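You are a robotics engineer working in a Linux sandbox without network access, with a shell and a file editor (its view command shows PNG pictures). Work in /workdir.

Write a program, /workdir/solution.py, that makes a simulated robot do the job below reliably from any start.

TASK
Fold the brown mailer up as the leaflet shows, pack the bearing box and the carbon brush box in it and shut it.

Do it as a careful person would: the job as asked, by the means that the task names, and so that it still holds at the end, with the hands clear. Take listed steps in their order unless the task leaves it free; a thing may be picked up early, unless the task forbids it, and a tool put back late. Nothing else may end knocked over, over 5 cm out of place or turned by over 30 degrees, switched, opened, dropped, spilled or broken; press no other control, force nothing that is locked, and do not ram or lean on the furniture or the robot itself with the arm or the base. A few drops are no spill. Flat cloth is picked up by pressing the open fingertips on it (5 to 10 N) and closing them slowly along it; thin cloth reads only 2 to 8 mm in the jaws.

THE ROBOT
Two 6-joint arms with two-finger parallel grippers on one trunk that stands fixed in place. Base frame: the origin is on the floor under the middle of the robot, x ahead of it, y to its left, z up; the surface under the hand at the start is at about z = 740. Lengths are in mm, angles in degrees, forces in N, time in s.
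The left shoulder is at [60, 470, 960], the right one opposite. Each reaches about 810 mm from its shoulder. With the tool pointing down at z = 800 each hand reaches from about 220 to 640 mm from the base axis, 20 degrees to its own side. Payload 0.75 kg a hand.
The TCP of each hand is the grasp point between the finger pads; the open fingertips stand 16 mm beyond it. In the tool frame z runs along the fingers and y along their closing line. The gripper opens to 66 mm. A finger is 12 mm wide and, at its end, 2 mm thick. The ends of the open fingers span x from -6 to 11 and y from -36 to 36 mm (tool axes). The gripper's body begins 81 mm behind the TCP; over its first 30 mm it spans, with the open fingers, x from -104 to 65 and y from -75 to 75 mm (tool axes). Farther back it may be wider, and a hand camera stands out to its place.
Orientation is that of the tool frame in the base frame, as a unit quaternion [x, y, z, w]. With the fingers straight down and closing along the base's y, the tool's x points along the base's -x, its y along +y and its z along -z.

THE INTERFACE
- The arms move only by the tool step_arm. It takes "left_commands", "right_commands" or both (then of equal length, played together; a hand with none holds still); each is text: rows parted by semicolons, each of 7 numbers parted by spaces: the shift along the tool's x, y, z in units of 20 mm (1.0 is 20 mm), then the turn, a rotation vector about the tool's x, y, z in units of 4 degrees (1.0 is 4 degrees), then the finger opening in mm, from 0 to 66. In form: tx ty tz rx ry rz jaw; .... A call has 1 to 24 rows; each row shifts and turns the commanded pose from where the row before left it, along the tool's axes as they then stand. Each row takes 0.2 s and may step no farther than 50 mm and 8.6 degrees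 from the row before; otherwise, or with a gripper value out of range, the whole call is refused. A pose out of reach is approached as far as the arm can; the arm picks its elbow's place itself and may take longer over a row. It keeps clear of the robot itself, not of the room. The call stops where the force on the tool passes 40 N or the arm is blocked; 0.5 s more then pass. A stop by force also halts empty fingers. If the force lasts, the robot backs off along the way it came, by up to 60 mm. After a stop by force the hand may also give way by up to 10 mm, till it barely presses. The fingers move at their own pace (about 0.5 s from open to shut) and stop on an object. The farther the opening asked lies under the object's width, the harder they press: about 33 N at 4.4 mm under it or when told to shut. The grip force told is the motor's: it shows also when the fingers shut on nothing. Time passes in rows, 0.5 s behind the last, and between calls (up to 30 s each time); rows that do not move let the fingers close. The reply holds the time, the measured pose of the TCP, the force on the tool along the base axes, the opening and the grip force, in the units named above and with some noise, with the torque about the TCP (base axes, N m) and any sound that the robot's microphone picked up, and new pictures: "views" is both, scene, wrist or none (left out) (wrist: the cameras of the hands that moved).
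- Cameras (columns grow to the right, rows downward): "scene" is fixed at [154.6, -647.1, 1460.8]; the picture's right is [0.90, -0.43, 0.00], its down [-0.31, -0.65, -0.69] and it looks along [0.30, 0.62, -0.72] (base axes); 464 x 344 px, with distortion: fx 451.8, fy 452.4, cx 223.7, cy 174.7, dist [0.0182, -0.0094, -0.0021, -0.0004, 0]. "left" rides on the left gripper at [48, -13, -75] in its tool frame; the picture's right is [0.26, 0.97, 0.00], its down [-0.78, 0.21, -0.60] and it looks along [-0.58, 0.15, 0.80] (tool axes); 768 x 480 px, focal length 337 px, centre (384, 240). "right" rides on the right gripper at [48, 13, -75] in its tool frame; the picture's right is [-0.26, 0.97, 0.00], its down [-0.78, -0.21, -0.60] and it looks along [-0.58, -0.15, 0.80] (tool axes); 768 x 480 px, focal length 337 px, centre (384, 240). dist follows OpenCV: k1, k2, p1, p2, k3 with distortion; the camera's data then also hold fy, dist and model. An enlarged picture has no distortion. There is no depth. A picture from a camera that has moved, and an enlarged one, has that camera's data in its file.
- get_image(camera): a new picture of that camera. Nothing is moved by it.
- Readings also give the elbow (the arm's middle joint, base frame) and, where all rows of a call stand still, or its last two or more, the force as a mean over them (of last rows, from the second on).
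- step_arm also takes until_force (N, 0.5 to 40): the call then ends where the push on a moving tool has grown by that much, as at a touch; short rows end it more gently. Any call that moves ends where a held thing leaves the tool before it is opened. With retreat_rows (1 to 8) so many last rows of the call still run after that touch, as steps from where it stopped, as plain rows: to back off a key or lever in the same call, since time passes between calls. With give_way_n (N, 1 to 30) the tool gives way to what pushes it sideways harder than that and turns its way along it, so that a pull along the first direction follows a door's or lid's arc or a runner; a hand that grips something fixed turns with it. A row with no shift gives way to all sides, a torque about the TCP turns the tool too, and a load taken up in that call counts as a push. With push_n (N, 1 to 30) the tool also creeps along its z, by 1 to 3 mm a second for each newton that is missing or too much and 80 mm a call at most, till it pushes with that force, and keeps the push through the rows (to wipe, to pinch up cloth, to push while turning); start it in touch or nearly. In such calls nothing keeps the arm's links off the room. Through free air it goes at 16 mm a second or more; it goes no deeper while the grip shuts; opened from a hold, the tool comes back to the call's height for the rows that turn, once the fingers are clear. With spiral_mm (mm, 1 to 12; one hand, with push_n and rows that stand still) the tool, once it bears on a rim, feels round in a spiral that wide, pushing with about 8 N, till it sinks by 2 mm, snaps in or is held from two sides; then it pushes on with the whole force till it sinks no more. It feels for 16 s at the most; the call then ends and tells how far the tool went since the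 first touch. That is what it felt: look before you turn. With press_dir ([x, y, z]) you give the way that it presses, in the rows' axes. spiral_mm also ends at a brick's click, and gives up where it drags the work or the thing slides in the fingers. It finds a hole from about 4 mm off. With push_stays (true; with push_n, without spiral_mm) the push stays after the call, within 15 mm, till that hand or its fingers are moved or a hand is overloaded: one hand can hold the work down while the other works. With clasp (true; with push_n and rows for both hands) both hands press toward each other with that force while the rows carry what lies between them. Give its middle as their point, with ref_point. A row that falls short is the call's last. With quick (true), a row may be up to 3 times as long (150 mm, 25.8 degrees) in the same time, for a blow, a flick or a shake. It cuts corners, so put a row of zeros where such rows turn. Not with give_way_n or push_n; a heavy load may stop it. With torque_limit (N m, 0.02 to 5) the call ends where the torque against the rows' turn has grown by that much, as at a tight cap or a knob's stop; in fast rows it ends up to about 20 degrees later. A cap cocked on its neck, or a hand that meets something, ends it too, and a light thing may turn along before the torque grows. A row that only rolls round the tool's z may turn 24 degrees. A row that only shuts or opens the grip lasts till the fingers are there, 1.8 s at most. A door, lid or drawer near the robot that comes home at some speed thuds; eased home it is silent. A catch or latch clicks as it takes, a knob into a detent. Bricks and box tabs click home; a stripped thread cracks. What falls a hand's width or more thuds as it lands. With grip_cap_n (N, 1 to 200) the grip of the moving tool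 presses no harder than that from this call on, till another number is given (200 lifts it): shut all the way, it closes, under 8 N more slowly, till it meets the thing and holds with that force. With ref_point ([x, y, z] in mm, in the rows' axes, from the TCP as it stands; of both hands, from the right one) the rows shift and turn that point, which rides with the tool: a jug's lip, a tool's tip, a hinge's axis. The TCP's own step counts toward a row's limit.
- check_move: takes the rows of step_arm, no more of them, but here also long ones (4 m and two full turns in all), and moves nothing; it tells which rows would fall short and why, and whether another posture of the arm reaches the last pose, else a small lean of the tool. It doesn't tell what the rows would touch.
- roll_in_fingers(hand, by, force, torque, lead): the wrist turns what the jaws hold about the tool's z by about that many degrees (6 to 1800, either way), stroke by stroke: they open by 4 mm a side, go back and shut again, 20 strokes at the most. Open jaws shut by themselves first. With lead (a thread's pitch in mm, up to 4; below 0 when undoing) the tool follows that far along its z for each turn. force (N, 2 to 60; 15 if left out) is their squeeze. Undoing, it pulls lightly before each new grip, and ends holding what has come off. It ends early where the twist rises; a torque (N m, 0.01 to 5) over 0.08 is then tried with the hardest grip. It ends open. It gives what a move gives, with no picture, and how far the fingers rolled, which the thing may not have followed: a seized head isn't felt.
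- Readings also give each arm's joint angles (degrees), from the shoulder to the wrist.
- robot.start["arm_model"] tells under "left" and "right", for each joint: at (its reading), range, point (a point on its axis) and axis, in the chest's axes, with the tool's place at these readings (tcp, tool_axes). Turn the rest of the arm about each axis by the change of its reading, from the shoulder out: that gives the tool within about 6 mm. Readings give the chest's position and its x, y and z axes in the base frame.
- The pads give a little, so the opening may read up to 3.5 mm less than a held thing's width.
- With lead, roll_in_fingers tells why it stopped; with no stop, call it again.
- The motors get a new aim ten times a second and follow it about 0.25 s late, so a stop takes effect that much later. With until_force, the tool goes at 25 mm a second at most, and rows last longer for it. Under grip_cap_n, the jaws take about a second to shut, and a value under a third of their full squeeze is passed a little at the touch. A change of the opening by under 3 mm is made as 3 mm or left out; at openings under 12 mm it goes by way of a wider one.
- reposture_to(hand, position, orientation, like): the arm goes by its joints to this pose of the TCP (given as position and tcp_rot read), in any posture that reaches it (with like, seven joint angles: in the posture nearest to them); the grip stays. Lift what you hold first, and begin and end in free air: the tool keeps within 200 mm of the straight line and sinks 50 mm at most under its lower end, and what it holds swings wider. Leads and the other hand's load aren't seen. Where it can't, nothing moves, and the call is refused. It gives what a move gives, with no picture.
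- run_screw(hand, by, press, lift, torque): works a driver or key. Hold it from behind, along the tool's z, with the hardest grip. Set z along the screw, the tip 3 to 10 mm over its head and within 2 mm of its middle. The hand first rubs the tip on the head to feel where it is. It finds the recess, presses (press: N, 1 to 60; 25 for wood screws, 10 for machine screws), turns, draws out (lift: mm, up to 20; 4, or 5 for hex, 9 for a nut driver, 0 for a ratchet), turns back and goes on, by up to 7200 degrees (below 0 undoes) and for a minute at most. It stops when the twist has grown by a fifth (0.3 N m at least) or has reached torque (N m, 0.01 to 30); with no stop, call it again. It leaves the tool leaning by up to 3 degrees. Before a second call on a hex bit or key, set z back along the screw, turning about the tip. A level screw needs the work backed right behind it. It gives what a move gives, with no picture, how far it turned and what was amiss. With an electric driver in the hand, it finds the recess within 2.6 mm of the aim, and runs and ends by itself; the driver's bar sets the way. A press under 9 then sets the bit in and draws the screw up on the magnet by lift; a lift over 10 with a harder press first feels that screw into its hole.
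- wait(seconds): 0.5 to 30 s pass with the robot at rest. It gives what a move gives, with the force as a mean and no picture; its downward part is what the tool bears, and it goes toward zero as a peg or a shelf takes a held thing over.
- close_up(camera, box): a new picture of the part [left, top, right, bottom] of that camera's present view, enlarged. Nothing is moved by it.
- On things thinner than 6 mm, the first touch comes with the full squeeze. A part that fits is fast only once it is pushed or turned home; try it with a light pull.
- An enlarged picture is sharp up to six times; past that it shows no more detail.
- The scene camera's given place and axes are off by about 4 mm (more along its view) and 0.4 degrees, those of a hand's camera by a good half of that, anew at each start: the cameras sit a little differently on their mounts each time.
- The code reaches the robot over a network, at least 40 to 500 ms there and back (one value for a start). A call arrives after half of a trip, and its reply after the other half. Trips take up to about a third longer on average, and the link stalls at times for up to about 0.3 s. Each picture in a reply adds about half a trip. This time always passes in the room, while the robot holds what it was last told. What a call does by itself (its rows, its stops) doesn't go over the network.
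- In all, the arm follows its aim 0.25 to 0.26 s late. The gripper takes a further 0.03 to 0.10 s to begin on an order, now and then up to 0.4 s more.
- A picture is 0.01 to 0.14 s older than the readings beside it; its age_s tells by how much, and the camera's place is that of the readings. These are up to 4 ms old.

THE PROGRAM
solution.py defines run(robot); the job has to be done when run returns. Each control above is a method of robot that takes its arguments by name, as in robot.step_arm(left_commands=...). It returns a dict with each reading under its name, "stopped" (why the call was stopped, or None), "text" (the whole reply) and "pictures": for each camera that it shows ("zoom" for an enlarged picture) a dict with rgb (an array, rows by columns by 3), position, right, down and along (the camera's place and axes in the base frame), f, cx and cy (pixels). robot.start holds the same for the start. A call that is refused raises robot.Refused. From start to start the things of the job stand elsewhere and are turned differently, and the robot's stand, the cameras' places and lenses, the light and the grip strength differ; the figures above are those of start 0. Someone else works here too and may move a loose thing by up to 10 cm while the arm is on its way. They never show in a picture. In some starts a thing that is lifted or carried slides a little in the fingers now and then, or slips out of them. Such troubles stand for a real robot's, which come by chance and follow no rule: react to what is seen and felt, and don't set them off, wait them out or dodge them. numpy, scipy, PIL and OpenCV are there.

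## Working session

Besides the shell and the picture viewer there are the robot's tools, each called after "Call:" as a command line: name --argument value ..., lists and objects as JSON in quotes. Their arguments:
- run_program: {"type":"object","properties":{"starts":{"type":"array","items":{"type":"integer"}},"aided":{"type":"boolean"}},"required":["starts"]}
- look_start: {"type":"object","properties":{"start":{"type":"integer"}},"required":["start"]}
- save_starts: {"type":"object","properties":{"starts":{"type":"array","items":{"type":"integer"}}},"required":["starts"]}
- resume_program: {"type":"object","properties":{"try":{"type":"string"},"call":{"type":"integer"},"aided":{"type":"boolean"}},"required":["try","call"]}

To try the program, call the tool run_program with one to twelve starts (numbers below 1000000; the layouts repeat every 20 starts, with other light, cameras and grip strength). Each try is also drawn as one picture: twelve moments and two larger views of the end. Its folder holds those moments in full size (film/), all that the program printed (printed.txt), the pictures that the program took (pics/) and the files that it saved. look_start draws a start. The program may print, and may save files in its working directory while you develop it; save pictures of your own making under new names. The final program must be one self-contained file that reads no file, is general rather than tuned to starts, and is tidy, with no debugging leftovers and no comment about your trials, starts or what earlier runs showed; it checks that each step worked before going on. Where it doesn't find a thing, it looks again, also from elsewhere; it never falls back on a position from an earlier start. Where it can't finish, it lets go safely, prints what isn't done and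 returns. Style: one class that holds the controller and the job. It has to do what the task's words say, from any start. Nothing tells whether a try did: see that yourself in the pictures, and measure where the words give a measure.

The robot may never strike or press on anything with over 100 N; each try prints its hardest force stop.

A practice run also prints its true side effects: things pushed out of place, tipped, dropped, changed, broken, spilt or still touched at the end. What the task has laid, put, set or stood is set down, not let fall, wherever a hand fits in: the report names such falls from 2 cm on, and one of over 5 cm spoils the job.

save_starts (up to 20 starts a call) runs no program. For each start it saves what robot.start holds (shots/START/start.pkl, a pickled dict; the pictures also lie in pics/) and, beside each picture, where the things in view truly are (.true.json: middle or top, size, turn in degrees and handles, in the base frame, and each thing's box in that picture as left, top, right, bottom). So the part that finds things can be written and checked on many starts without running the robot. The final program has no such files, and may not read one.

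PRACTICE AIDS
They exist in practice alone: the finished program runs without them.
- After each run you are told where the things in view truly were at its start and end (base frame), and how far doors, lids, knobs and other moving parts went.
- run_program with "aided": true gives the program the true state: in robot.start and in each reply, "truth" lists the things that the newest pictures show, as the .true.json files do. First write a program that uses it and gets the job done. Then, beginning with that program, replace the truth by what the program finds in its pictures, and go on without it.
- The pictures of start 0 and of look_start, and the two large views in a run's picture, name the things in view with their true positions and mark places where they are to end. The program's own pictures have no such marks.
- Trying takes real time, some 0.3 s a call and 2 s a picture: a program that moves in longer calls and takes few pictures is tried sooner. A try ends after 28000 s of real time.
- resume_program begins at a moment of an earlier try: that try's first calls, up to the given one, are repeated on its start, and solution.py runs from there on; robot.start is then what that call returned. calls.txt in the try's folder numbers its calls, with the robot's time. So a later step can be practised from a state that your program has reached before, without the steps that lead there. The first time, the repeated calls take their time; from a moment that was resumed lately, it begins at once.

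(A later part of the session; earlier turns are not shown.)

```bash
cd /workdir; cat src/5_job.py
```

```text
    # ---------------------------------------------------------------- working the card

    def hold(self, hand, x, y, azimuth, tilt, roll=0, weight=25, z=None):
        """Holds the mailer down with the shut fingertips."""
        down = self.point(hand, vec(x, y, z or BOARD + 5 * cos_sin(tilt)[1]), azimuth, tilt, roll)
        way = [above(down, 50, 70), above(down, 12), down]
        self.travel(hand, way)
        self.move(hand, way[:2], grip_cap_n=200)
        self.check_unmoved(hand)
        self.settle(hand)
        self.move(hand, [down], 4)
        for _ in range(3):
            self.bear(hand, down, weight)
            if abs(self.reply[hand + "_force"][2] - weight) < 3:
                break

    def start_crease(self, sites, out, length, squeeze, weight=27, drag=4):
        """Lifts a flat panel: one fingertip presses inside its crease, the other pinches its edge, and the hand rolls.

        A site is a hand and a point of the edge, which lies by length from the crease in the direction out."""
        def pose(hand, edge, facing, angle, shift=0, up=0, push=0):
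            c, s = cos_sin(angle)
            line, x = (64 + length * (c - 1)) * out + (length * s - BOARD) * EZ, np.cross(out, EZ)
            return self.at(hand, edge + (shift - 64) * out + (BOARD + up - min(0, length * s)) * EZ, np.cross(line, x),
                           facing * x, np.linalg.norm(line), -out, -push * EZ)

        def course(*way):
            return [pose(*way, 0, 5, 110)] + [pose(*way, angle) for angle in range(0, 55, 9)]

        def cap(angle):
            return max(8, squeeze * (1, 0.75, 1.2)[self.tries % 3] * np.interp(angle, (2, 10, 22, 34), (0.7, 1, 1, 0.5)))

        def short():
            return apply(self.aimed(hand) - self.tool(hand), TIP) @ inward

        way = self.best_way([(*site, facing) for site in sites for facing in (1, -1)], course)
        hand, roll = way[0], partial(pose, *way)
        inward = -self.box[:3, :3] @ (out * (SIDE[hand], 1, 1))
        self.travel(hand, course(*way))
        self.move(hand, [roll(-2, 5, 40), roll(-2, 5, 6)], grip_cap_n=cap(0))
        self.check_unmoved(hand)
        self.settle(hand)
        self.move(hand, [roll(-2, 5, 0, 4), roll(-2, -3, 0, 4)], 2)
        shift = -3 - max(0, short())
        self.move(hand, [roll(-2, shift, 0, 4)], 2)
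        shift = min(-2, shift + short())
        self.move(hand, [roll(0, shift, 0, 4)], 2)
        self.bear(hand, roll(1, shift), weight)
        self.bear(hand, (roll(1.3, shift)[0], 54), weight, drag * inward, stay=2)
        play = roll(1.3)[1] - self.grip(hand)
        for angle in range(6, 55, 4):
            T, jaw, _ = roll(angle, shift)
            if play > 8 or not self.bear(hand, (T, jaw - play - (9 if angle < 25 else 6)), weight, drag * inward, gripping=True,
                                         grip_cap_n=cap(angle)) or jaw - play - self.grip(hand) > 4.5:
                break
        here = self.aimed(hand), min(66, self.reply[hand + "_grip_width"] + 4), -8 * EZ
        self.move(hand, [here], stay=1, grip_cap_n=200)
        self.move(hand, [above(here, 8)], 5)
        self.move(hand, [roll(angle, 0, 40)], 15)
        self.move(hand, [roll(angle / 2, 0, 110)], 15)

    def start_back(self):
        """Starts the crease of the back wall by one of its ears."""
        self.start_crease([(hand, vec(x, 108.3, 0)) for hand, x in product(HANDS, (102, -102))], EY, 52, 17)

    def start_front(self):
        self.start_crease([(hand, vec(x, -111.4, 0)) for hand, x in product(HANDS, (60, -60))], -EY, 55, 14)

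    def start_side(self, hand):
        self.start_crease([(hand, vec(207.4, 0, 0))], EX, 56, 8, 25, 2)

    def drag(self):
        """Pinches the strip of floor between two slots and slides the blank toward its site, as far as one hand can."""
        def pose(hand, side, wrist, x=0, z=1.5, jaw=25, push=2, part=0):
            T, jaw, force = self.at(hand, vec(86.5 * side - 4.7 * wrist + x, 0, z + 2.4), lean(90 - 90 * wrist, 27), wrist * EX,
                                    jaw, force=-push * EZ)
            return blend(self.box, self.site, part) @ inverse(self.box) @ T, jaw, force

        def course(hand, *grasp):
            path = [pose(hand, *grasp, 0, 90, 54)] + [pose(hand, *grasp, part=part) for part in np.linspace(0, 1, 11)]
            while path and (self.strain(hand, path) > 0 or self.posture(hand, path) is None):
                path.pop()
            return path

        way, path = max((((hand, side, wrist), course(hand, side, wrist)) for wrist, side, hand in product((1, -1), (1, -1), HANDS)),
                        key=lambda found: len(found[1]))
        if len(path) < 3:
            raise Failed("no hand can slide the blank")
        hand, grasp = way[0], partial(pose, *way)
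        self.travel(hand, path)
        self.move(hand, [grasp(0, z, 54, 0) for z in (30, 8)])
        self.check_unmoved(hand)
        self.settle(hand)
        self.move(hand, [grasp(0, 3, 54, 0)] + [grasp(x, 1.5, 54, 6) for x in (0, -5, 5, 0)], 3)
        self.move(hand, [grasp(push=6)], stay=4, grip_cap_n=16)
        if self.grip(hand) > 30:
            self.move(hand, path[1:], 8, gripping=True)
            self.box = on_bench(*place_of(self.aimed(hand) @ inverse(path[1][0]) @ self.box))
        here = self.aimed(hand), 50, -3 * EZ
        self.move(hand, [here], stay=2, grip_cap_n=200)
        self.move(hand, [above(here, 10)], 3)
        self.move(hand, [above(here, 80)])

    def shift(self):
        """Takes the mailer by its front wall and slides it to its site."""
        def pose(hand, part, z, jaw):
            T, jaw, force = self.at(hand, vec(35, -56.5, z), lean(0, 8), EX, jaw)
            return blend(self.box, self.site, part) @ inverse(self.box) @ T, jaw, force

        def course(hand):
            return [pose(hand, 0, 110, 50)] + [pose(hand, part, 35, 0) for part in np.linspace(0, 1, 6)]

        hand, = self.best_way([(hand,) for hand in HANDS], course)
        self.travel(hand, course(hand))
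        self.move(hand, [pose(hand, 0, z, 50) for z in (110, 70)], 15)
        self.check_unmoved(hand)
        self.move(hand, [pose(hand, 0, 35, 50)], 15)
        self.settle(hand)
        self.move(hand, course(hand)[1:2], stay=5, grip_cap_n=16)
        self.move(hand, course(hand)[1:], 8)
        self.settle(hand)
        self.box = self.site
        self.move(hand, [pose(hand, 1, 35, 40)], stay=1, grip_cap_n=200)
        self.move(hand, [pose(hand, 1, 110, 40)], 15)

    def front_wall(self, hand):
        """Scoops the front wall up with one of the open fingers and bends it far over, so that it springs back upright."""
        def pose(angle, reach, tilt, jaw, push=0):
            c, s = cos_sin(angle)
            z = turn(EY * np.interp(angle, (45, 120), (0, 18))) @ turn(EX * tilt) @ -EZ
            return self.at(hand, vec(60, -56.5 - reach * c - 1.5 * s, 1.5 + reach * s - 1.5 * c), z, EX, jaw, -EY, push * vec(0, s, c))

        keys = [(2, 62, 23, 66, 0), (2, 47, 25, 66, 0), (22, 45, 28, 66, 3), (45, 44, 28, 60, 4), (90, 42, 20, 40, 5),
                (120, 44, 15, 30, 6), (138, 46, 10, 20, 6), (148.5 + 3 * self.tries, 46, 8, 20, 12)]
        way = [pose(60, 110, 15, 66), pose(20, 68, 20, 66), pose(*keys[0])]
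        if self.seen["front"] > 55:
            keys = keys_from(keys, self.seen["front"] - 25)
            way = [above(pose(*keys[0]), up) for up in (70, 0)]
        self.hold(OTHER[hand], 55, 15, 20, 42)
        self.travel(hand, way + [pose(*key) for key in keys])
        self.move(hand, way, 12)
        self.sweep(hand, pose, keys, 6)
        self.press(hand, pose(*keys[-1]), 26)
        self.call("wait", seconds=6)
        self.sweep(hand, pose, [keys[-1], (140, 46, 10, 20, 5), (110, 44, 18, 30, 2), (78, 46, 22, 30, 0), (80, 110, 15, 30, 0)])
        self.withdraw(OTHER[hand])
        self.angles.update({"front": 88, "left front ear": -25, "right front ear": -25})

    def behind_lid(self, hand, angle, reach, x, azimuth, tilt, roll=0, forward=0, down=0):
        """Waypoint of the fingertips on the outside of the back wall and the lid, when these stand at that angle."""
        c, s = cos_sin(angle)
        return self.point(hand, vec(x, 56.5 + reach * c + 3.5 * s, 1.5 + reach * s - 3.5 * c), azimuth, tilt, roll,
                          vec(0, -forward, -down))

    def lift_lid(self, hand):
        """Reaches under the lid from the side and sets it upright, while the other hand holds the floor."""
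        pose = partial(self.behind_lid, hand)
        keys = [(5, 115, 165, 10, 50, 0), (5, 115, 119, 10, 50, 0), (20, 115, 116, 18, 62, 0), (35, 112, 100, 23, 75, 0),
                (55, 110, 74, 24, 82, -35), (75, 88, 55, 30, 82, -25), (88, 70, 45, 35, 76, -10), (60, 85, 62, 27, 80, -25),
                (37, 100, 88, 22, 75, 0), (36, 110, 170, 22, 72, 0)]
        way = [pose(40, 150, 190, 10, 50), pose(*keys[0])]
        self.hold(OTHER[hand], 30, -17, -15, 28, roll=190)
        self.travel(hand, way + [pose(*key) for key in keys])
        self.move(hand, way, 15)
        self.sweep(hand, pose, keys)
        self.withdraw(OTHER[hand])
        self.angles["back"] = 45

    def back_wall(self, hand):
        """Bends the back wall far over the floor, while the other hand holds a side flap."""
        pose = partial(self.behind_lid, hand)
        keys = keys_from([(33, 108, 92, 20, 73, 0, 0, 0), (55, 110, 74, 24, 82, -35, 0, 1), (75, 88, 58, 30, 82, -25, 2, 2),
                          (100, 70, 46, 38, 70, 0, 3, 3), (122, 60, 34, 38, 58, 0, 3, 4), (137, 52, 26, 32, 48, 0, 3, 6),
                          (151 + 3 * self.tries, 47, 24, 20, 38, 0, 1, 12)], np.clip(self.seen["back"] - 12, 33, 70))
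        way = [pose(*keys[0][:2], x, *keys[0][3:6]) for x in (170, keys[0][2])]
        self.hold(OTHER[hand], 115, -12, -8, 49, weight=32)
        self.travel(hand, way + [pose(*key) for key in keys])
        self.move(hand, way, 15)
        self.sweep(hand, pose, keys)
        self.press(hand, pose(*keys[-1]), 18)
        self.call("wait", seconds=6)
        self.sweep(hand, pose, [keys[-1], (140, 50, 35, 28, 45, 0, 0, 4), (110, 55, 45, 36, 60, 0, 0, 0), (70, 60, 60, 32, 70, 0, 0, 0)])
        self.move(hand, [pose(65, 65, 200, 25, 55)])
        self.withdraw(OTHER[hand])
        self.angles.update({"back": 86, "left back ear": -15, "right back ear": -15})

    def pinch_flap(self, hand, name, root, keys):
        """Pushes a flap of an upright wall round with one finger and pinches it against the wall, which the other finger backs."""
        side, name = np.sign(root[1]), f"{hand} {name}"

        def pose(angle, reach, height, azimuth, tilt, clear):
            c, s = cos_sin(angle)
            tip = vec(*root, height) + reach * vec(c, -side * s, 0) + 2 * vec(s, side * c, 0)
            return self.at(hand, tip, lean(azimuth, tilt), heading(azimuth, 90), np.clip(58 + clear - side * tip[1], 0, 66), -side * EY)

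        way = [above((pose(*keys[0])[0], 0), up, back) for up, back in ((40, 60), (0, 0))]
        self.travel(hand, way + [pose(*key) for key in keys])
        self.move(hand, way, 15)
        self.sweep(hand, pose, keys)
        self.call("wait", seconds=4)
        T, jaw, _ = pose(*keys[-1])
        out = T[:3, 1] * np.sign(T[:3, 1] @ self.box[:3, 1] * side)
        self.move(hand, [(frame(p=out * (jaw - width) / 2) @ T, width, NO_FORCE) for width in np.linspace(jaw, 64, 7)[1:]])
        wide = frame(p=out * (jaw - 58) / 2) @ T, 66
        self.move(hand, [above(wide, 0, back) for back in (0, 85)], 12)
        self.angles[name] = 88

    def ears(self, hand):
        """Turns in those of the two ears on the hand's side that still stand out."""
        back, front = (self.seen[f"{hand} {name} ear"] for name in ("back", "front"))
        self.hold(OTHER[hand], 30, -25, -13, 20, roll=194)
        if back < 55:
            self.pinch_flap(hand, "back ear", (90, 56.5), [(min(-52, back - 32), 46, 27, -18, 52, 4), (30, 44, 28, -14, 48, 6), (90, 38, 36, -10, 51, 16),
                                                           (105, 35, 38, -8, 55, 16), (120, 32, 39, -5, 60, 3), (152, 31, 39, -3, 65, -2)])
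        if front < 55:
            self.pinch_flap(hand, "front ear", (90, -56.5), [(min(-50, front - 32), 46, 28, 0, 20, 4), (30, 44, 28, 0, 22, 6), (90, 38, 30, 0, 22, 14),
                                                             (105, 36, 31, 0, 21, 14), (120, 34, 32, 0, 20, 3), (152, 33, 32, 0, 20, -2)])
        self.withdraw(OTHER[hand])

    def side_wall(self, hand):
        """Scoops a side flap up with the outer finger, rolls it over the ears with the inner one and pinches it shut."""
        def pose(finger, outer, top, inner, reach, gap, depth, tilt, roll, jaw, push=0):
            T, z = fold({"right outer": outer, "right top": top, "right inner": inner})["right inner"], lean(0, tilt)
            return self.at(hand, apply(T, [155.1 + reach, -11, -gap]) + depth * z, z, turn(-EZ * roll) @ EY, jaw, finger * EX, push * T[:3, 2])

        def pinch(x, tilt, jaw, push):
            return self.at(hand, vec(x, -11, 15), lean(0, tilt), EY, jaw, force=-push * EZ)

        lift = [(1, 0, 0, 24, 60, 0, 17, 15, 15, 66), (1, 0, 0, 24, 52, 0, 14, 15, 15, 66), (1, 12, 8, 34, 52, 0, 14, 12, 12, 60),
                (1, 35, 14, 42, 38, 0, 0, 12, 8, 40), (1, 65, 14, 44, 38, 0, 0, 12, 4, 26), (1, 92, 14, 44, 38, 0, 0, 12, 4, 26)]
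        change = [lift[-2], (1, 38, 2, 25, 38, 4, 0, 12, 8, 40), (1, 38, 2, 25, 38, 4, -40, 12, 8, 40)]
        behind = [(-1, 35, 2, 25, 38, 14, depth, 12, 8, 66) for depth in (-45, 0)]
        over = [(-1, 35, 2, 25, 7, 14, 0, 12, 8, 66, 0), (-1, 60, 3, 30, 2, 3, 0, 12, 4, 66, 0), (-1, 90, 6, 34, 2, 0.5, 0, 12, 0, 66, 2),
                (-1, 90, 18, 46, 6, 0, 0, 12, 0, 66, 9), (-1, 90, 35, 48, 11.5, -1, 0, 12, 0, 66, 13), (-1, 90, 60, 46, 18, -1, 0, 12, 0, 66, 10),
                (-1, 90, 85, 44, 25, -1, 0, 12, 0, 66, 7), (-1, 90, 92, 44, 32, 0, 0, 12, 0, 66, 5),
                (-1, 90, 90, 50, 42, 0, 0, 8, 0, 48, 4), (-1, 90, 90, 72, 44, 0, 0, -2, 0, 26, 3)]
        flat, clicks = self.seen[hand + " outer"] < 35, self.clicks
        way = [pose(*key) for key in ([(1, 0, 0, 24, 64, 0, -60, 15, 15, 66), lift[0]] if flat else behind)]
        self.hold(OTHER[hand], 28, -25, -13, 20, roll=194)
        self.travel(hand, way + [pose(*key) for key in lift + over])
        self.move(hand, way, 15)
        if flat:
            self.sweep(hand, pose, lift)
            self.move(hand, [pose(*key) for key in change + behind], 15)
        self.move(hand, [pose(*over[0])], 15)
        self.sweep(hand, pose, over[:-1], 6)
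        self.move(OTHER[hand], [(self.aimed(OTHER[hand]), 0, -15 * EZ)])
        self.sweep(hand, pose, over[-2:], 6)
        self.sweep(hand, pinch, [(85, -2, 20, 0), (86, -2, 3, 0)])
        for _ in range(3):
            self.sweep(hand, pinch, [(86, -2, 3, 0), (89, 10, 3, -2), (90, -4, 3, 10)])
            if self.clicks >= clicks + 2:
                break
        self.sweep(hand, pinch, [(90, -4, 3, 10), (90, -4, 3, 16), (90, 0, 30, 0)])
        self.move(hand, [above(pinch(90, 0, 30, 0), 85)])
        self.withdraw(OTHER[hand])
        self.angles.update({f"{hand} {name}": 90 for name in ("outer", "top", "inner")})

    def lock_side(self, hand):
        """Presses on top of a rolled side wall, so that its tabs click into the floor's slots."""
        def pose(z, push=0):
            return self.at(hand, vec(87.5, -11, z), -EZ, EY, force=-push * EZ)

        self.travel(hand, [pose(130), pose(58)])
        self.move(hand, [pose(66)])
        self.check_unmoved(hand)
        self.settle(hand)
        self.move(hand, [pose(58, 3), pose(58, 20 + 5 * self.tries)], 3, stay=2)
        self.move(hand, [pose(66)], 5)
        self.move(hand, [pose(130)])
        self.pressed.add(hand)
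        self.angles.update({hand + " top": 90, hand + " inner": 90})

    def hold_goods(self, hand):
        """Holds the mailer down by the small box on the hand's own side."""
        self.hold(hand, 33, 0, -90, 25, roll=181, z=21.5)

    def tuck(self):
        """Takes the tuck flap loosely between the fingers, from the side, and turns it about its crease."""
        def pose(angle, lead, x, jaw):
            T = fold({"back": 89, "tuck": angle})["tuck"]
            return self.at("right", apply(T, [x, 250, 1.5]), -EX, turn(EX * lead) @ T[:3, :3] @ -EY, jaw)

        start, end = self.seen["tuck"], 115 + 4 * self.tries
        keys = [(start, 0, 140, 40), (start, 0, 58, 40), (start, 0, 58, 7), (start + 10, 20, 58, 7), (80, 24, 58, 7), (end, 24, 58, 7)]
        self.hold_goods("left")
        self.travel("right", [pose(*key) for key in keys])
        self.sweep("right", pose, keys)
        self.call("wait", seconds=3)
        self.sweep("right", pose, [keys[-1], (62, 5, 58, 7), (58, 0, 58, 28), (58, 0, 140, 28)])
        self.withdraw("left")
        self.angles["tuck"] = 57

    def wing(self, hand):
        self.hold_goods(OTHER[hand])
        self.pinch_flap(hand, "wing", (82, 56.5), [(-25, 36, 103, 0, 70, 4), (30, 36, 103, 0, 70, 4), (90, 35, 104, 0, 70, 8),
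                                                   (105, 33, 105, 0, 70, 8), (120, 31, 106, 0, 70, 3), (150, 30, 106, 0, 70, -2)])
        self.withdraw(OTHER[hand])

    def shut(self):
        """One finger leads the lid down while the other bends the tuck flap in behind the front wall."""
        def pose(lid, behind, tilt, jaw, gap=0, back=0, down=0):
            T = fold({"back": 89, "lid": lid})["lid"]
            z = turn(EX * tilt) @ lean(0, np.interp(lid, (0, 54), (28, 15)))
            return self.at("right", apply(T, [5, 221.1 - behind, -gap]), z, EX, jaw, EY, vec(0, back, -down))

        keys = keys_from([(0, 12, 10, 34, 46, 0, 0), (25, 26, 4, 34, 31, -2, 0), (50, 34, 0, 34, 22, -1, 1), (55, 11, 2, 34, 1, 0, 2),
                          (56, 17, 16, 34, 0, 2, 2), (56, 22, 27, 29, 0, 5, 2), (65, 22, 34, 29, 0, 5, 2), (73, 22, 39, 29, 0, 5, 3),
                          (76, 22, 22, 52, 0, 0, 4), (84, 24, 5, 56, 0, 0, 5), (92, 25, 0, 56, 0, 0, 7)], np.clip(self.seen["lid"] - 5, 0, 45))
        way = [above(pose(*keys[0]), up) for up in (70, 0)]
        self.hold("left", 88, 0, 0, 45, roll=-90, weight=18, z=59)
        self.travel("right", way + [pose(*key) for key in keys])
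        self.move("right", way, 15)
        self.site = None  # Under the lid, the front wall can't be taken any more to slide the mailer.
        self.sweep("right", pose, keys, 6)
        self.call("wait", seconds=6)
        self.sweep("right", pose, [keys[-1], (92, 25, 0, 56, 15, 0, 0), (92, 25, 0, 56, 90, 0, 0)])
        self.withdraw("left")
        self.angles.update({"lid": 90, "tuck": 88})

    # ---------------------------------------------------------------- the small boxes

    def carry(self, name, target):
        """Takes a small box by its sides and sets it down at the target."""
        shape = GOODS[name][0]
        width, length, _ = shape["size"]
        R, wide = aim(lean(-90, 12), EY), min(66, width + 20)

        def pose(place, up, jaw=0, ahead=0):
            return place @ frame(R, vec(0, ahead, 6 + up) - R @ TIP), jaw, NO_FORCE

        def turns():
            return [self.goods[name] @ frame(turn(EZ * yaw)) for yaw in range(0, 360, 90 if width == length else 180)]

        def course(hand, start):
            return [pose(start, 115, 66, (28, 0, 50)[self.tries % 3]), pose(start, 0)]

        def set_down(place):
            self.move(hand, [pose(place, -1)], 8, stay=1)
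            self.move(hand, [pose(place, 0, width + 7)], stay=2, grip_cap_n=200)
            self.move(hand, [pose(place, 65, width + 7), pose(place, 110, width + 7, -40)], 12)
            self.goods[name] = place

        if self.goods.get(name) is None:
            self.find(name)
        delivery = [pose(target, 85, ahead=-30), pose(target, 0)]
        hands = [hand for hand in HANDS if self.strain(hand, delivery) < 40 and self.posture(hand, delivery) is not None]
        hand, start = self.best_way(list(product(hands, turns())), course)
        self.travel(hand, course(hand, start))
        if start[2, 3] < TABLE + 1:
            self.goods[name] = spot(shape, self.picture(hand), 0, start)
            if self.goods[name] is None or not any(near(start, place, 25, 20) for place in turns()):
                raise Failed(f"the {name} is no longer where it was")
        start = min(turns(), key=lambda place: np.linalg.norm(place[:3, :3] - start[:3, :3]))
        self.move(hand, [pose(start, 70, wide), pose(start, 30, wide)])
        self.settle(hand)
        self.move(hand, [pose(start, 0, wide)], 8)
        self.goods[name] = None
        self.move(hand, [pose(start, 0)], stay=5, grip_cap_n=20)
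        self.move(hand, [pose(start, 85)], 15, gripping=True)
        if abs(self.grip(hand) - width) > 5:
            raise Failed(f"the {name} isn't in the fingers")
        self.travel(hand, delivery)
        self.move(hand, [pose(target, 65)], gripping=True)
        if abs(self.grip(hand) - width) > 5:
            raise Failed(f"the {name} has slipped out")
        try:
            self.check_unmoved(hand)
        except Failed:
            self.travel(hand, [pose(start, 85), pose(start, 0)])
            set_down(start)
            raise
        self.settle(hand)
        set_down(target)

    def choose_sites(self):
        """Chooses the hand that lifts the lid, where the bench is barer, and where the mailer stands for each part of the job."""
        self.bench = [*self.views.values(), *filter(None, [self.look_down(hand, *place) for hand in HANDS for place in ((540, 330), (430, 220))])]
        zone = np.array(list(product(range(450, 600, 10), range(200, 380, 10), [TABLE])))
        card = apply(self.box, surface(self.angles))

        def clutter(hand):
            points = zone * (1, -SIDE[hand], 1)
            return cluttered(self.bench, points[np.linalg.norm((points[:, None] - card)[..., :2], axis=2).min(1) > 30])

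        self.lead = min(HANDS, key=clutter)
        s = -SIDE[self.lead]
        self.sites = dict(creases=on_bench(351, 10 * s, -90), walls=on_bench(388, 30 * s, 12 * s - 90), box=on_bench(385, 5 * s - 5, -88))

    def make_room(self, name):
        """Moves a small box to bare bench nearby if it lies where the blank or a hand is to go."""
        shape, hand, _ = GOODS[name]
        card, stops = surface(self.angles), [self.box, *self.sites.values()]
        reach = list(product(np.arange(120, 290, 20) * SIDE[self.lead], range(115, 240, 20), [0]))
        swept = np.concatenate([apply(blend(a, b, part), card[card[:, 2] < 35]) for a, b in zip(stops, stops[1:]) for part in np.linspace(0, 1, 6)]
                               + [apply(self.sites["walls"], reach)])

        def clearance(place, points=swept):
            return (np.abs(apply(inverse(place), points)[:, :2]) - shape["size"][:2] / 2).max(1)

        def merit(place):
            foot = apply(place, np.array(list(product(np.linspace(-0.7, 0.7, 7), np.linspace(-0.7, 0.7, 7), [0]))) * shape["size"])
            return (min(clearance(place).min(), 32) - 80 * cluttered(self.bench, foot[clearance(self.goods[name], foot) > 12])
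                    - 0.03 * np.linalg.norm(place[:3, 3] - self.goods[name][:3, 3]))

        self.find(name)
        places = [on_bench(x, -y * SIDE[hand], -90) for x in range(290, 551, 10) for y in range(160, 401, 10) if np.hypot(x - 100, y - 470) < 530]
        best = max(places, key=merit)
        if clearance(self.goods[name]).min() > 16 or merit(best) < merit(self.goods[name]) + 4:
            return self.cleared.add(name)
        self.carry(name, best)

    def berth(self, name):
        return self.box @ frame(p=(*GOODS[name][2], BOARD))

    def is_packed(self, name):
        """Whether the small box is seen to lie in its place, clear of where the lid's flaps go."""
        shape, own, _ = GOODS[name]
        if self.goods[name] is None or self.goods[name][2, 3] < TABLE + 1:
            return False
        place = spot(shape, self.views[OTHER[own]], BOARD, self.berth(name))
        self.goods[name] = self.berth(name) if place is None else place
        x, y, _ = apply(inverse(self.box) @ self.goods[name], shape["corners"][:, 1:]).T
        return place is not None and np.abs(x).max() < 76 and y.min() > -45 and near(self.berth(name), place, (9, 15, 9), 181)

    # ---------------------------------------------------------------- the job

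    def back_off(self):
        """Lets go and draws both hands back."""
        for hand in sorted(set(HANDS) - set(self.parked), key=lambda hand: -self.force[hand][2]):
            with suppress(Failed):
                if self.reply[hand + "_grip_width"] > 2:
                    self.move(hand, [(self.tool(hand), 66, NO_FORCE)], stay=3, grip_cap_n=200)
                if self.tool(hand)[2, 3] < 960:
                    self.withdraw(hand)

    def endure(self, action):
        """Runs the action, and backs off if it fails; tells if it ran through."""
        try:
            action()
            return True
        except (Failed, self.robot.Refused) as trouble:
            print("Trouble:", trouble)
            self.back_off()
            return False

    def attempt(self, action, worked=()):
        self.endure(action)
        if self.calibrated and not any(self.endure(partial(self.look, worked)) for _ in range(2)):
            raise Failed("the mailer is lost from sight")

    def achieve(self, what, done, action, worked=(), tries=4):
        """Does the action, with the mailer at its site, till a look shows that it is done."""
        for self.tries in range(tries):
            if done():
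                return
            for _ in range(5):
                if self.site is not None and not near(self.site, self.box, (16, 9, 9), 4):
                    self.attempt(self.shift if self.angles["front"] > 60 and not self.rocked else self.drag)
            self.attempt(action, worked)
        if not done():
            raise Failed(f"{what} didn't work")

    def bend(self, least, action, tries=4):
        """Does the action till these creases are bent by at least so much."""
        self.achieve("bending the " + " and the ".join(least), lambda: all(self.angles[name] >= least[name] for name in least),
                     action, least, tries)

    def prepare(self):
        self.achieve("calibrating the arms", lambda: self.calibrated, self.calibrate)
        self.achieve("looking over the bench", lambda: self.sites, self.choose_sites)
        for name in GOODS:
            self.achieve(f"moving the {name} aside", lambda: name in self.cleared, partial(self.make_room, name), tries=5)
        self.site = self.sites["creases"]
        self.bend({"back": 11}, self.start_back, 8)
        for hand in HANDS:
            self.bend({hand + " inner": 14}, partial(self.start_side, hand), 8)

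    def raise_walls(self):
        self.site = self.sites["walls"]
        self.bend({"front": 11}, self.start_front, 8)
        self.bend({"front": 84}, partial(self.front_wall, OTHER[self.lead]))
        self.bend({"back": 30}, partial(self.lift_lid, self.lead))
        self.bend({"back": 84}, partial(self.back_wall, self.lead))

    def turn_ears_in(self):
        self.site = self.sites["box"]
        for hand in HANDS:
            ears = hand + " front ear", hand + " back ear"
            self.bend(dict.fromkeys(ears, 55), partial(self.ears, hand))
            for angles in self.angles, self.seen:
                angles.update(dict.fromkeys(ears, 88))

    def roll_sides(self):
        for hand in HANDS:
            clicks = self.clicks
            self.bend({hand + " outer": 78, hand + " top": 50, hand + " inner": 50}, partial(self.side_wall, hand))
            self.achieve(f"locking the {hand} side wall", lambda: hand in self.pressed and self.clicks >= clicks + 2, partial(self.lock_side, hand))

    def pack(self):
        for name in GOODS:
            self.achieve(f"packing the {name}", partial(self.is_packed, name), lambda: self.carry(name, self.berth(name)), tries=6)

    def close(self):
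        self.bend({"tuck": 52}, self.tuck)
        for hand in reversed(HANDS):
            self.bend({hand + " wing": 78}, partial(self.wing, hand))
        self.bend({"lid": 80, "tuck": 70}, self.shut)

    def run(self):
        stages = {"starting the creases": self.prepare, "raising the front and back walls": self.raise_walls,
                  "turning the ears in": self.turn_ears_in, "rolling the side walls over": self.roll_sides,
                  "packing the two boxes": self.pack, "shutting the lid": self.close}
        for what in list(stages):
            try:
                stages[what]()
            except Failed as trouble:
                self.back_off()
                print(f"Stopped, as {trouble}. Not done: {', '.join(stages)}.")
                return
            del stages[what]
        print("The mailer is folded, packed and shut.")


def run(robot):
    MailerPacker(robot).run()
```

```bash
cd /workdir; cat src/3_arms.py
```

```text
# -------------------------------------------------------------------- the robot

class MailerPacker:
    """The controller of both arms and the job.

    A waypoint is a frame of the tool in the base frame, the opening that the jaws are told, and a force to push with.
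    """

    def __init__(self, robot):
        self.robot, self.reply, self.model = robot, dict(robot.start), {}
        chest = vec(0, 0, round(robot.start["chest position"][2]))
        for hand in HANDS:
            arm = robot.start["arm_model"][hand]
            self.model[hand] = dict(zero=np.array(arm["at"])[JOINTS], range=np.array(arm["range"])[JOINTS],
                                    points=np.array(arm["point"])[JOINTS] + chest, axes=[unit(arm["axis"][j]) for j in JOINTS],
                                    tool=frame(square(np.array(arm["tool_axes"]).T), arm["tcp"] + chest))
        self.errors = {hand: np.zeros(len(ARM_SPREAD)) for hand in HANDS}
        self.bias = {hand: np.zeros(6) for hand in HANDS}
        self.way = {hand: np.zeros(6) for hand in HANDS}
        self.jaw = {hand: 66.0 for hand in HANDS}
        self.command, self.goal, self.sprung, self.force = {}, {}, {}, {}
        self.halt()
        self.box, self.site, self.sites, self.lead, self.bench = on_bench(370, 0, -90), None, {}, None, []
        self.angles = dict.fromkeys(MAILER["panels"], 0.0)
        self.seen, self.rocked = dict(self.angles), False
        self.grey, self.views, self.parked, self.goods = {}, {}, {}, {}
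        self.calibrated, self.cleared, self.pressed, self.clicks, self.tries = False, set(), set(), 0, 0

    # ---------------------------------------------------------------- the arms' model

    def chain(self, hand, q, errors=None):
        """The tool's frame, the joints' axes and points on them: as the motors reckon, or with the arm's errors."""
        model, T, axes, points = self.model[hand], np.eye(4), np.zeros((6, 3)), np.zeros((6, 3))
        if errors is not None:
            q, middle = q + errors[:6], frame(p=(350, 0, 800))
            T = middle @ nudge(errors[6:12]) @ inverse(middle)
        for j, (axis, point) in enumerate(zip(model["axes"], model["points"])):
            if errors is not None and j in (2, 4):
                T = T @ frame(p=unit(point - model["points"][j // 2]) * errors[17 + j // 2])
            axes[j], points[j] = T[:3, :3] @ axis, apply(T, point)
            T = T @ about(axis, point, q[j] - model["zero"][j])
        return T @ model["tool"], axes, points

    def solve(self, hand, T, q, margin=6):
        """Joint readings near q that truly bring the tool to T and keep that margin from their stops, or None."""
        low, high = self.model[hand]["range"].T
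        for _ in range(40):
            now, axes, points = self.chain(hand, q, self.errors[hand])
            miss = np.r_[T[:3, 3] - now[:3, 3], 3 * turn_of(T[:3, :3] @ now[:3, :3].T)]
            if np.abs(miss).max() < 0.02:
                return q if np.all((q > low + margin) & (q < high - margin)) else None
            J = np.c_[np.radians(np.cross(axes, now[:3, 3] - points)), 3 * axes].T
            step = np.linalg.solve(J.T @ J + 1e-3 * np.eye(6), J.T @ miss)
            q = q + step * min(1, 15 / np.abs(step).max())
        return None

    def joints(self, hand):
        """The joint readings, sharpened by the finer reading of the tool's place."""
        q = np.array(self.reply[hand + "_joint angles"])[JOINTS]
        T, axes, points = self.chain(hand, q)
        J = np.radians(np.cross(axes, T[:3, 3] - points))
        return q + J @ np.linalg.solve(J.T @ J + 6 * np.eye(3), np.array(self.reply[hand + "_position"]) - T[:3, 3])

    def tool(self, hand):
        """Where the tool truly is."""
        return self.chain(hand, self.joints(hand), self.errors[hand])[0]

    def aimed(self, hand):
        """Where the tool was last meant to go."""
        return self.chain(hand, self.goal[hand], self.errors[hand])[0]

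    def eye(self, hand, q, errors):
        return self.chain(hand, q, errors)[0] @ nudge(errors[12:18]) @ MOUNT[hand]

    def order(self, hand, q, force):
        """Makes q the arm's goal; gives the command that brings it there against its weight, its friction and a push."""
        T, axes, points = self.chain(hand, q)

        def levers(at):
            return np.cross(axes, at - points) / 1000

        masses = (1.0, 1, points[1:3].mean(0)), (0.94, 2, points[2:5:2].mean(0)), (1.125, 5, apply(T, [-10, 0, -110]))
        weight = sum((np.arange(6) <= joint) * -9.81 * kg * levers(at)[:, 2] for kg, joint, at in masses)
        push = levers(apply(T, TIP)) @ force
        sprung = q + push / STIFFNESS
        self.way[hand] = np.clip(self.way[hand] + (sprung - self.sprung[hand]) / 0.06, -1, 1)
        self.goal[hand], self.sprung[hand], self.force[hand] = q, sprung, force
        friction = self.way[hand] * (FRICTION[0] + FRICTION[1] * np.abs(weight - push))
        reading = force + np.linalg.lstsq(np.c_[levers(apply(T, TIP)), axes], friction * STIFFNESS, rcond=0.01)[0][:3]
        excess = np.clip((np.linalg.norm(reading) - MOST_READING) / (np.linalg.norm(force) + 1e-9), 0, 0.5)
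        return self.chain(hand, sprung + friction - excess * push / STIFFNESS - SAG[0] - SAG[1] * weight - self.bias[hand])[0]

    # ---------------------------------------------------------------- moving

    def call(self, name, **arguments):
        reply = getattr(self.robot, name)(**arguments)
        self.reply.update(reply)
        self.clicks += str(reply.get("heard")).count("click")
        return reply

    def halt(self):
        """After a stop, both arms hold the pose that they are in."""
        for hand in HANDS:
            self.sprung[hand], self.way[hand] = self.joints(hand), np.zeros(6)
            self.command[hand] = self.order(hand, self.sprung[hand], NO_FORCE)

    def swing(self, hand, q):
        """Goes by the joints to q."""
        start, before = self.goal[hand], self.command[hand]
        T = self.command[hand] = self.order(hand, q, NO_FORCE)
        try:
            reply = self.call("reposture_to", hand=hand, position=T[:3, 3].tolist(), orientation=to_quaternion(T[:3, :3]).tolist(),
                              like=np.insert(q, 2, 0).tolist())
        except self.robot.Refused:
            self.command[hand] = before
            self.play({hand: [(row, self.jaw[hand], NO_FORCE) for row in np.linspace(start, q, int(np.abs(q - start).max() / 4) + 2)]})
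            return
        if reply["stopped"]:
            self.halt()
            raise Failed(f"the {hand} arm was stopped: {reply['stopped']}")

    def track(self, hand, waypoints, step):
        """Rows of joint readings, jaw and force along straight lines through the waypoints."""
        q, here, before, rows = self.goal[hand], self.aimed(hand), self.force[hand], []
        for T, jaw, force in waypoints:
            gap = offset_of(inverse(here) @ T)
            count = int(np.ceil(max(np.linalg.norm(gap[:3]) / step, np.linalg.norm(gap[3:]) / min(5.0, step * 0.6),
                                    np.linalg.norm(force - before) / 6, 1e-3)))
            for part in np.linspace(0, 1, count + 1)[1:]:
                after = self.solve(hand, blend(here, T, part), q, 2)
                if after is None or np.abs(after - q).max() > 60:
                    raise Failed(f"the {hand} hand can't reach {np.round(T[:3, 3])}")
                rows += [(row, jaw, before + (force - before) * part)
                         for row in np.linspace(q, after, int(np.abs(after - q).max() / 12) + 2)[1:]]
                q = after
            here, before = T, force
        return rows

    def play(self, tracks, gripping=False, patience=3, **options):
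        """Runs the tracks of one hand or both; when gripping, only as long as the hold lasts. Tells if they ran to their end."""
        texts, sources, commands = {hand: [] for hand in tracks}, [], []
        for k in range(max(map(len, tracks.values()))):
            orders = {}
            for hand, rows in tracks.items():
                q, self.jaw[hand], force = rows[min(k, len(rows) - 1)]
                orders[hand] = self.order(hand, q, force)
            gaps = np.array([offset_of(inverse(self.command[hand]) @ T) for hand, T in orders.items()])
            for left in range(int((np.linalg.norm(gaps.reshape(-1, 2, 3), axis=2) / (48, 8.2)).max()) + 1, 0, -1):
                for hand, T in orders.items():
                    after = blend(self.command[hand], T, 1 / left)
                    gap, self.command[hand] = offset_of(inverse(self.command[hand]) @ after), after
                    texts[hand].append(" ".join(f"{value:.5f}" for value in (*gap[:3] / 20, *gap[3:] / 4, self.jaw[hand])))
                sources.append(k)
                commands.append(dict(self.command))
        for k in range(0, len(sources), 24):
            reply = self.call("step_arm", **{hand + "_commands": ";".join(rows[k:k + 24]) for hand, rows in texts.items()}, **options)
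            if not reply["stopped"]:
                if "out of reach" in reply["text"]:
                    self.halt()
                    self.command = commands[:k + 24][-1]
                    raise Failed("a move was out of reach")
                continue
            holds = {hand: [(self.goal[hand], self.jaw[hand], self.force[hand])] for hand in set(HANDS) - set(tracks) if self.force[hand].any()}
            self.halt()
            if holds:
                self.play(holds)
            row, slipped = re.search(r"row (\d+)", reply["stopped"]), "left the tool" in reply["stopped"]
            if slipped and gripping:
                return False
            if not (row and patience and (slipped or any(f"({hand} hand)" in reply["stopped"] for hand in holds))):
                raise Failed(f"a move was stopped: {reply['stopped']}")
            done = sources[k + int(row[1]) - 1]
            return self.play({hand: rows[min(done, len(rows) - 1):] for hand, rows in tracks.items()}, gripping, patience - 1, **options)
        return True

    def move(self, hand, waypoints, step=25, stay=0, **options):
        """Moves a hand through the waypoints by so many mm a row, and stays at the last one for so many rows."""
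        rows = self.track(hand, waypoints, step)
        return self.play({hand: rows + rows[-1:] * stay}, **options)

    def sweep(self, hand, pose, keys, step=10):
        """Moves a hand through the waypoints that pose makes of rows of numbers, which pass evenly through the keys."""
        for a, b in zip(keys, keys[1:]):
            self.move(hand, [pose(*row) for row in np.linspace(a, b, 5)[1:]], step)

    def settle(self, hand):
        """In free air: learns the joints' bias and corrects until the fingertips are where they were meant to be."""
        goal = self.goal[hand]
        for _ in range(3):
            if np.linalg.norm(apply(self.tool(hand) - self.aimed(hand), TIP)) < 0.8:
                return
            q = self.sprung[hand] = self.joints(hand)
            self.bias[hand] = np.clip(self.bias[hand] + 0.3 * np.clip(q - goal, -0.3, 0.3), -0.25, 0.25)
            self.play({hand: [(goal, self.jaw[hand], NO_FORCE)]})

    def bear(self, hand, waypoint, weight, along=NO_FORCE, **options):
        """Goes to the waypoint bearing down with that weight, and corrects the push by what the last move felt."""
        push, felt = -self.force[hand][2], self.reply[hand + "_force"][2]
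        push = np.clip(push + 0.6 * (weight - felt), weight - 7, weight + 11) if push else 0.8 * weight
        return self.move(hand, [(*waypoint[:2], along - push * EZ)], 2.5, **options)

    def press(self, hand, waypoint, most):
        """Pushes down harder until the fingertips are as low as the waypoint."""
        T, jaw, force = waypoint
        for _ in range(5):
            high = apply(self.tool(hand) - T, TIP)[2]
            if high < 1 or force[2] <= -most:
                return
            force = vec(*force[:2], max(-most, force[2] - min(1.3 * high, 7)))
            self.move(hand, [(T, jaw, force)])

    def withdraw(self, hand):
        """Stops pushing, lifts the fingertips a little and draws them back."""
        here = self.aimed(hand), self.jaw[hand], NO_FORCE
        self.move(hand, [here, above(here, 12)], 5)
        self.move(hand, [above(here, 50, 70)])

    def grip(self, hand):
        """The width of what the jaws squeeze; 0 if they don't."""
        return self.reply[hand + "_grip_width"] if self.reply[hand + "_finger_force"] > 1.5 else 0

    # ---------------------------------------------------------------- finding ways

    def at(self, hand, tip, z, x, jaw=0.0, finger=None, force=NO_FORCE):
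        """Waypoint with a fingertip at tip, all in the mailer's frame; finger points to the side of the one that is meant."""
        mirror = vec(SIDE[hand], 1, 1)
        R = aim(mirror * z, mirror * x)
        point = TIP + (0 if finger is None else EY * np.sign(R[:, 1] @ (mirror * finger)) * jaw / 2)
        return self.box @ frame(R, mirror * tip - R @ point), jaw, self.box[:3, :3] @ (mirror * force)

    def point(self, hand, tip, azimuth, tilt, roll=0, force=NO_FORCE):
        """Waypoint with the shut fingertips at tip and the wrist toward azimuth; unrolled, the camera is underneath."""
        z = lean(azimuth, tilt)
        return self.at(hand, tip, z, turn(-z * roll) @ heading(azimuth, 90), force=force)

    def posture(self, hand, waypoints, margin=6):
        """Joint readings at the first waypoint from which the arm can pass through them all, or None."""
        T, side = waypoints[0][0], SIDE[hand]
        _, shoulder, elbow, _, wrist, _ = self.model[hand]["points"]
        upper, fore, line = np.linalg.norm(elbow - shoulder), np.linalg.norm(wrist - elbow), apply(T, WRIST) - shoulder
        length, level = min(np.linalg.norm(line), upper + fore - 1), unit(np.cross(EZ, line))
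        dip = np.arccos(min(1, (length ** 2 + fore ** 2 - upper ** 2) / (2 * length * fore)))
        forearm = turn(level * np.degrees(dip)) @ unit(line)
        hinge = unit(np.cross(forearm, T[:3, 2]))
        roll, pitch = side * angle_from(level, hinge, forearm), angle_from(forearm, T[:3, 2], hinge)
        spin = side * angle_from(hinge, T[:3, 1], T[:3, 2])
        for flip in (0, 180) if abs(roll) < 100 else (180, 0):
            q = first = self.solve(hand, T, vec(45, 30, 100, wrap(roll + flip), -pitch if flip else pitch, wrap(spin + flip)), margin)
            for waypoint in waypoints[1:]:
                q = None if q is None else self.solve(hand, waypoint[0], q, margin)
            if q is not None:
                return first
        return None

    def strain(self, hand, waypoints):
        """By how many mm the waypoints overstretch the arm or bring the gripper too near the robot's stand."""
        frames = [waypoint[0] for waypoint in waypoints]
        reach = max(np.linalg.norm((apply(T, WRIST) - self.model[hand]["points"][0])[:2]) for T in frames)
        return max(reach - 540, 16 - min((apply(T, BODY)[:, ::2] - STAND).max(1).min() for T in frames))

    def best_way(self, ways, course):
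        """Of the ways (hand first) to run a course, the one that strains the arm least."""
        for margin, way in product((6, 2.5), sorted(ways, key=lambda way: self.strain(way[0], course(*way)))):
            if self.posture(way[0], course(*way), margin) is not None:
                return way
        raise Failed("no hand can reach the work")

    def obstacles(self, hand):
        """Points on the mailer, as last seen and as it is expected, and points on the other arm."""
        T, _, joints = self.chain(OTHER[hand], self.goal[OTHER[hand]], self.errors[OTHER[hand]])
        return (apply(self.box, np.unique(np.r_[surface(self.seen), surface(self.angles)].round(), axis=0)),
                np.r_[apply(T, SHELL), np.linspace(joints[2], joints[4], 12)])

    def room(self, hand, q, obstacles):
        """How far the arm at q keeps from what lies on the bench, and from each set of points."""
        T, _, joints = self.chain(hand, q, self.errors[hand])
        wrist, forearm = joints[4], joints[2] - joints[4]
        gaps = [apply(T, SHELL)[:, 2].min() - TABLE - 30]
        for points in obstacles:
            local = apply(inverse(T), points)[:, None]
            gripper = np.linalg.norm(local - np.clip(local, BLOCKS[:, ::2], BLOCKS[:, 1::2]), axis=2).min()
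            along = np.clip((points - wrist) @ forearm / (forearm @ forearm), 0, 1)
            gaps.append(min(gripper, np.linalg.norm(points - wrist - along[:, None] * forearm, axis=1).min() - 40))
        return np.array(gaps)

    def travel(self, hand, waypoints):
        """Swings to the first of the waypoints, if need be by way of places higher up and farther out, and sets the jaws."""
        start, goal, obstacles = self.goal[hand], self.posture(hand, waypoints), self.obstacles(hand)
        goal = self.posture(hand, waypoints, 2.5) if goal is None else goal
        if goal is None:
            raise Failed(f"the {hand} hand can't reach its work")
        need = np.minimum(28, np.minimum(self.room(hand, start, obstacles), self.room(hand, goal, obstacles)) - 3)

        def detours(q):
            T = self.chain(hand, q, self.errors[hand])[0]
            found = [self.solve(hand, frame(p=(x, -SIDE[hand] * y, z)) @ T, q)
                     for x, y, z in ((0, 0, 70), (-20, 100, 50), (-50, 50, 160), (-30, 210, 110))]
            return [[]] + [[q] for q in found if q is not None]

        def slack(route):
            legs = [np.linspace(a, b, int(np.abs(b - a).max() / 5) + 2) for a, b in zip([start] + route, route)]
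            return min((self.room(hand, q, obstacles) - need).min() for q in np.concatenate(legs))

        best, route = slack([goal]), [goal]
        if best < 0:
            for other in sorted((a + b + [goal] for a, b in product(detours(start), detours(goal))), key=len)[1:]:
                best, route = max((best, route), (slack(other), other), key=lambda found: found[0])
                if best >= 0:
                    break
        self.parked.pop(hand, None)
        for q in route:
            self.swing(hand, q)
        if self.jaw[hand] != waypoints[0][1]:
            self.move(hand, waypoints[:1], stay=2)
```

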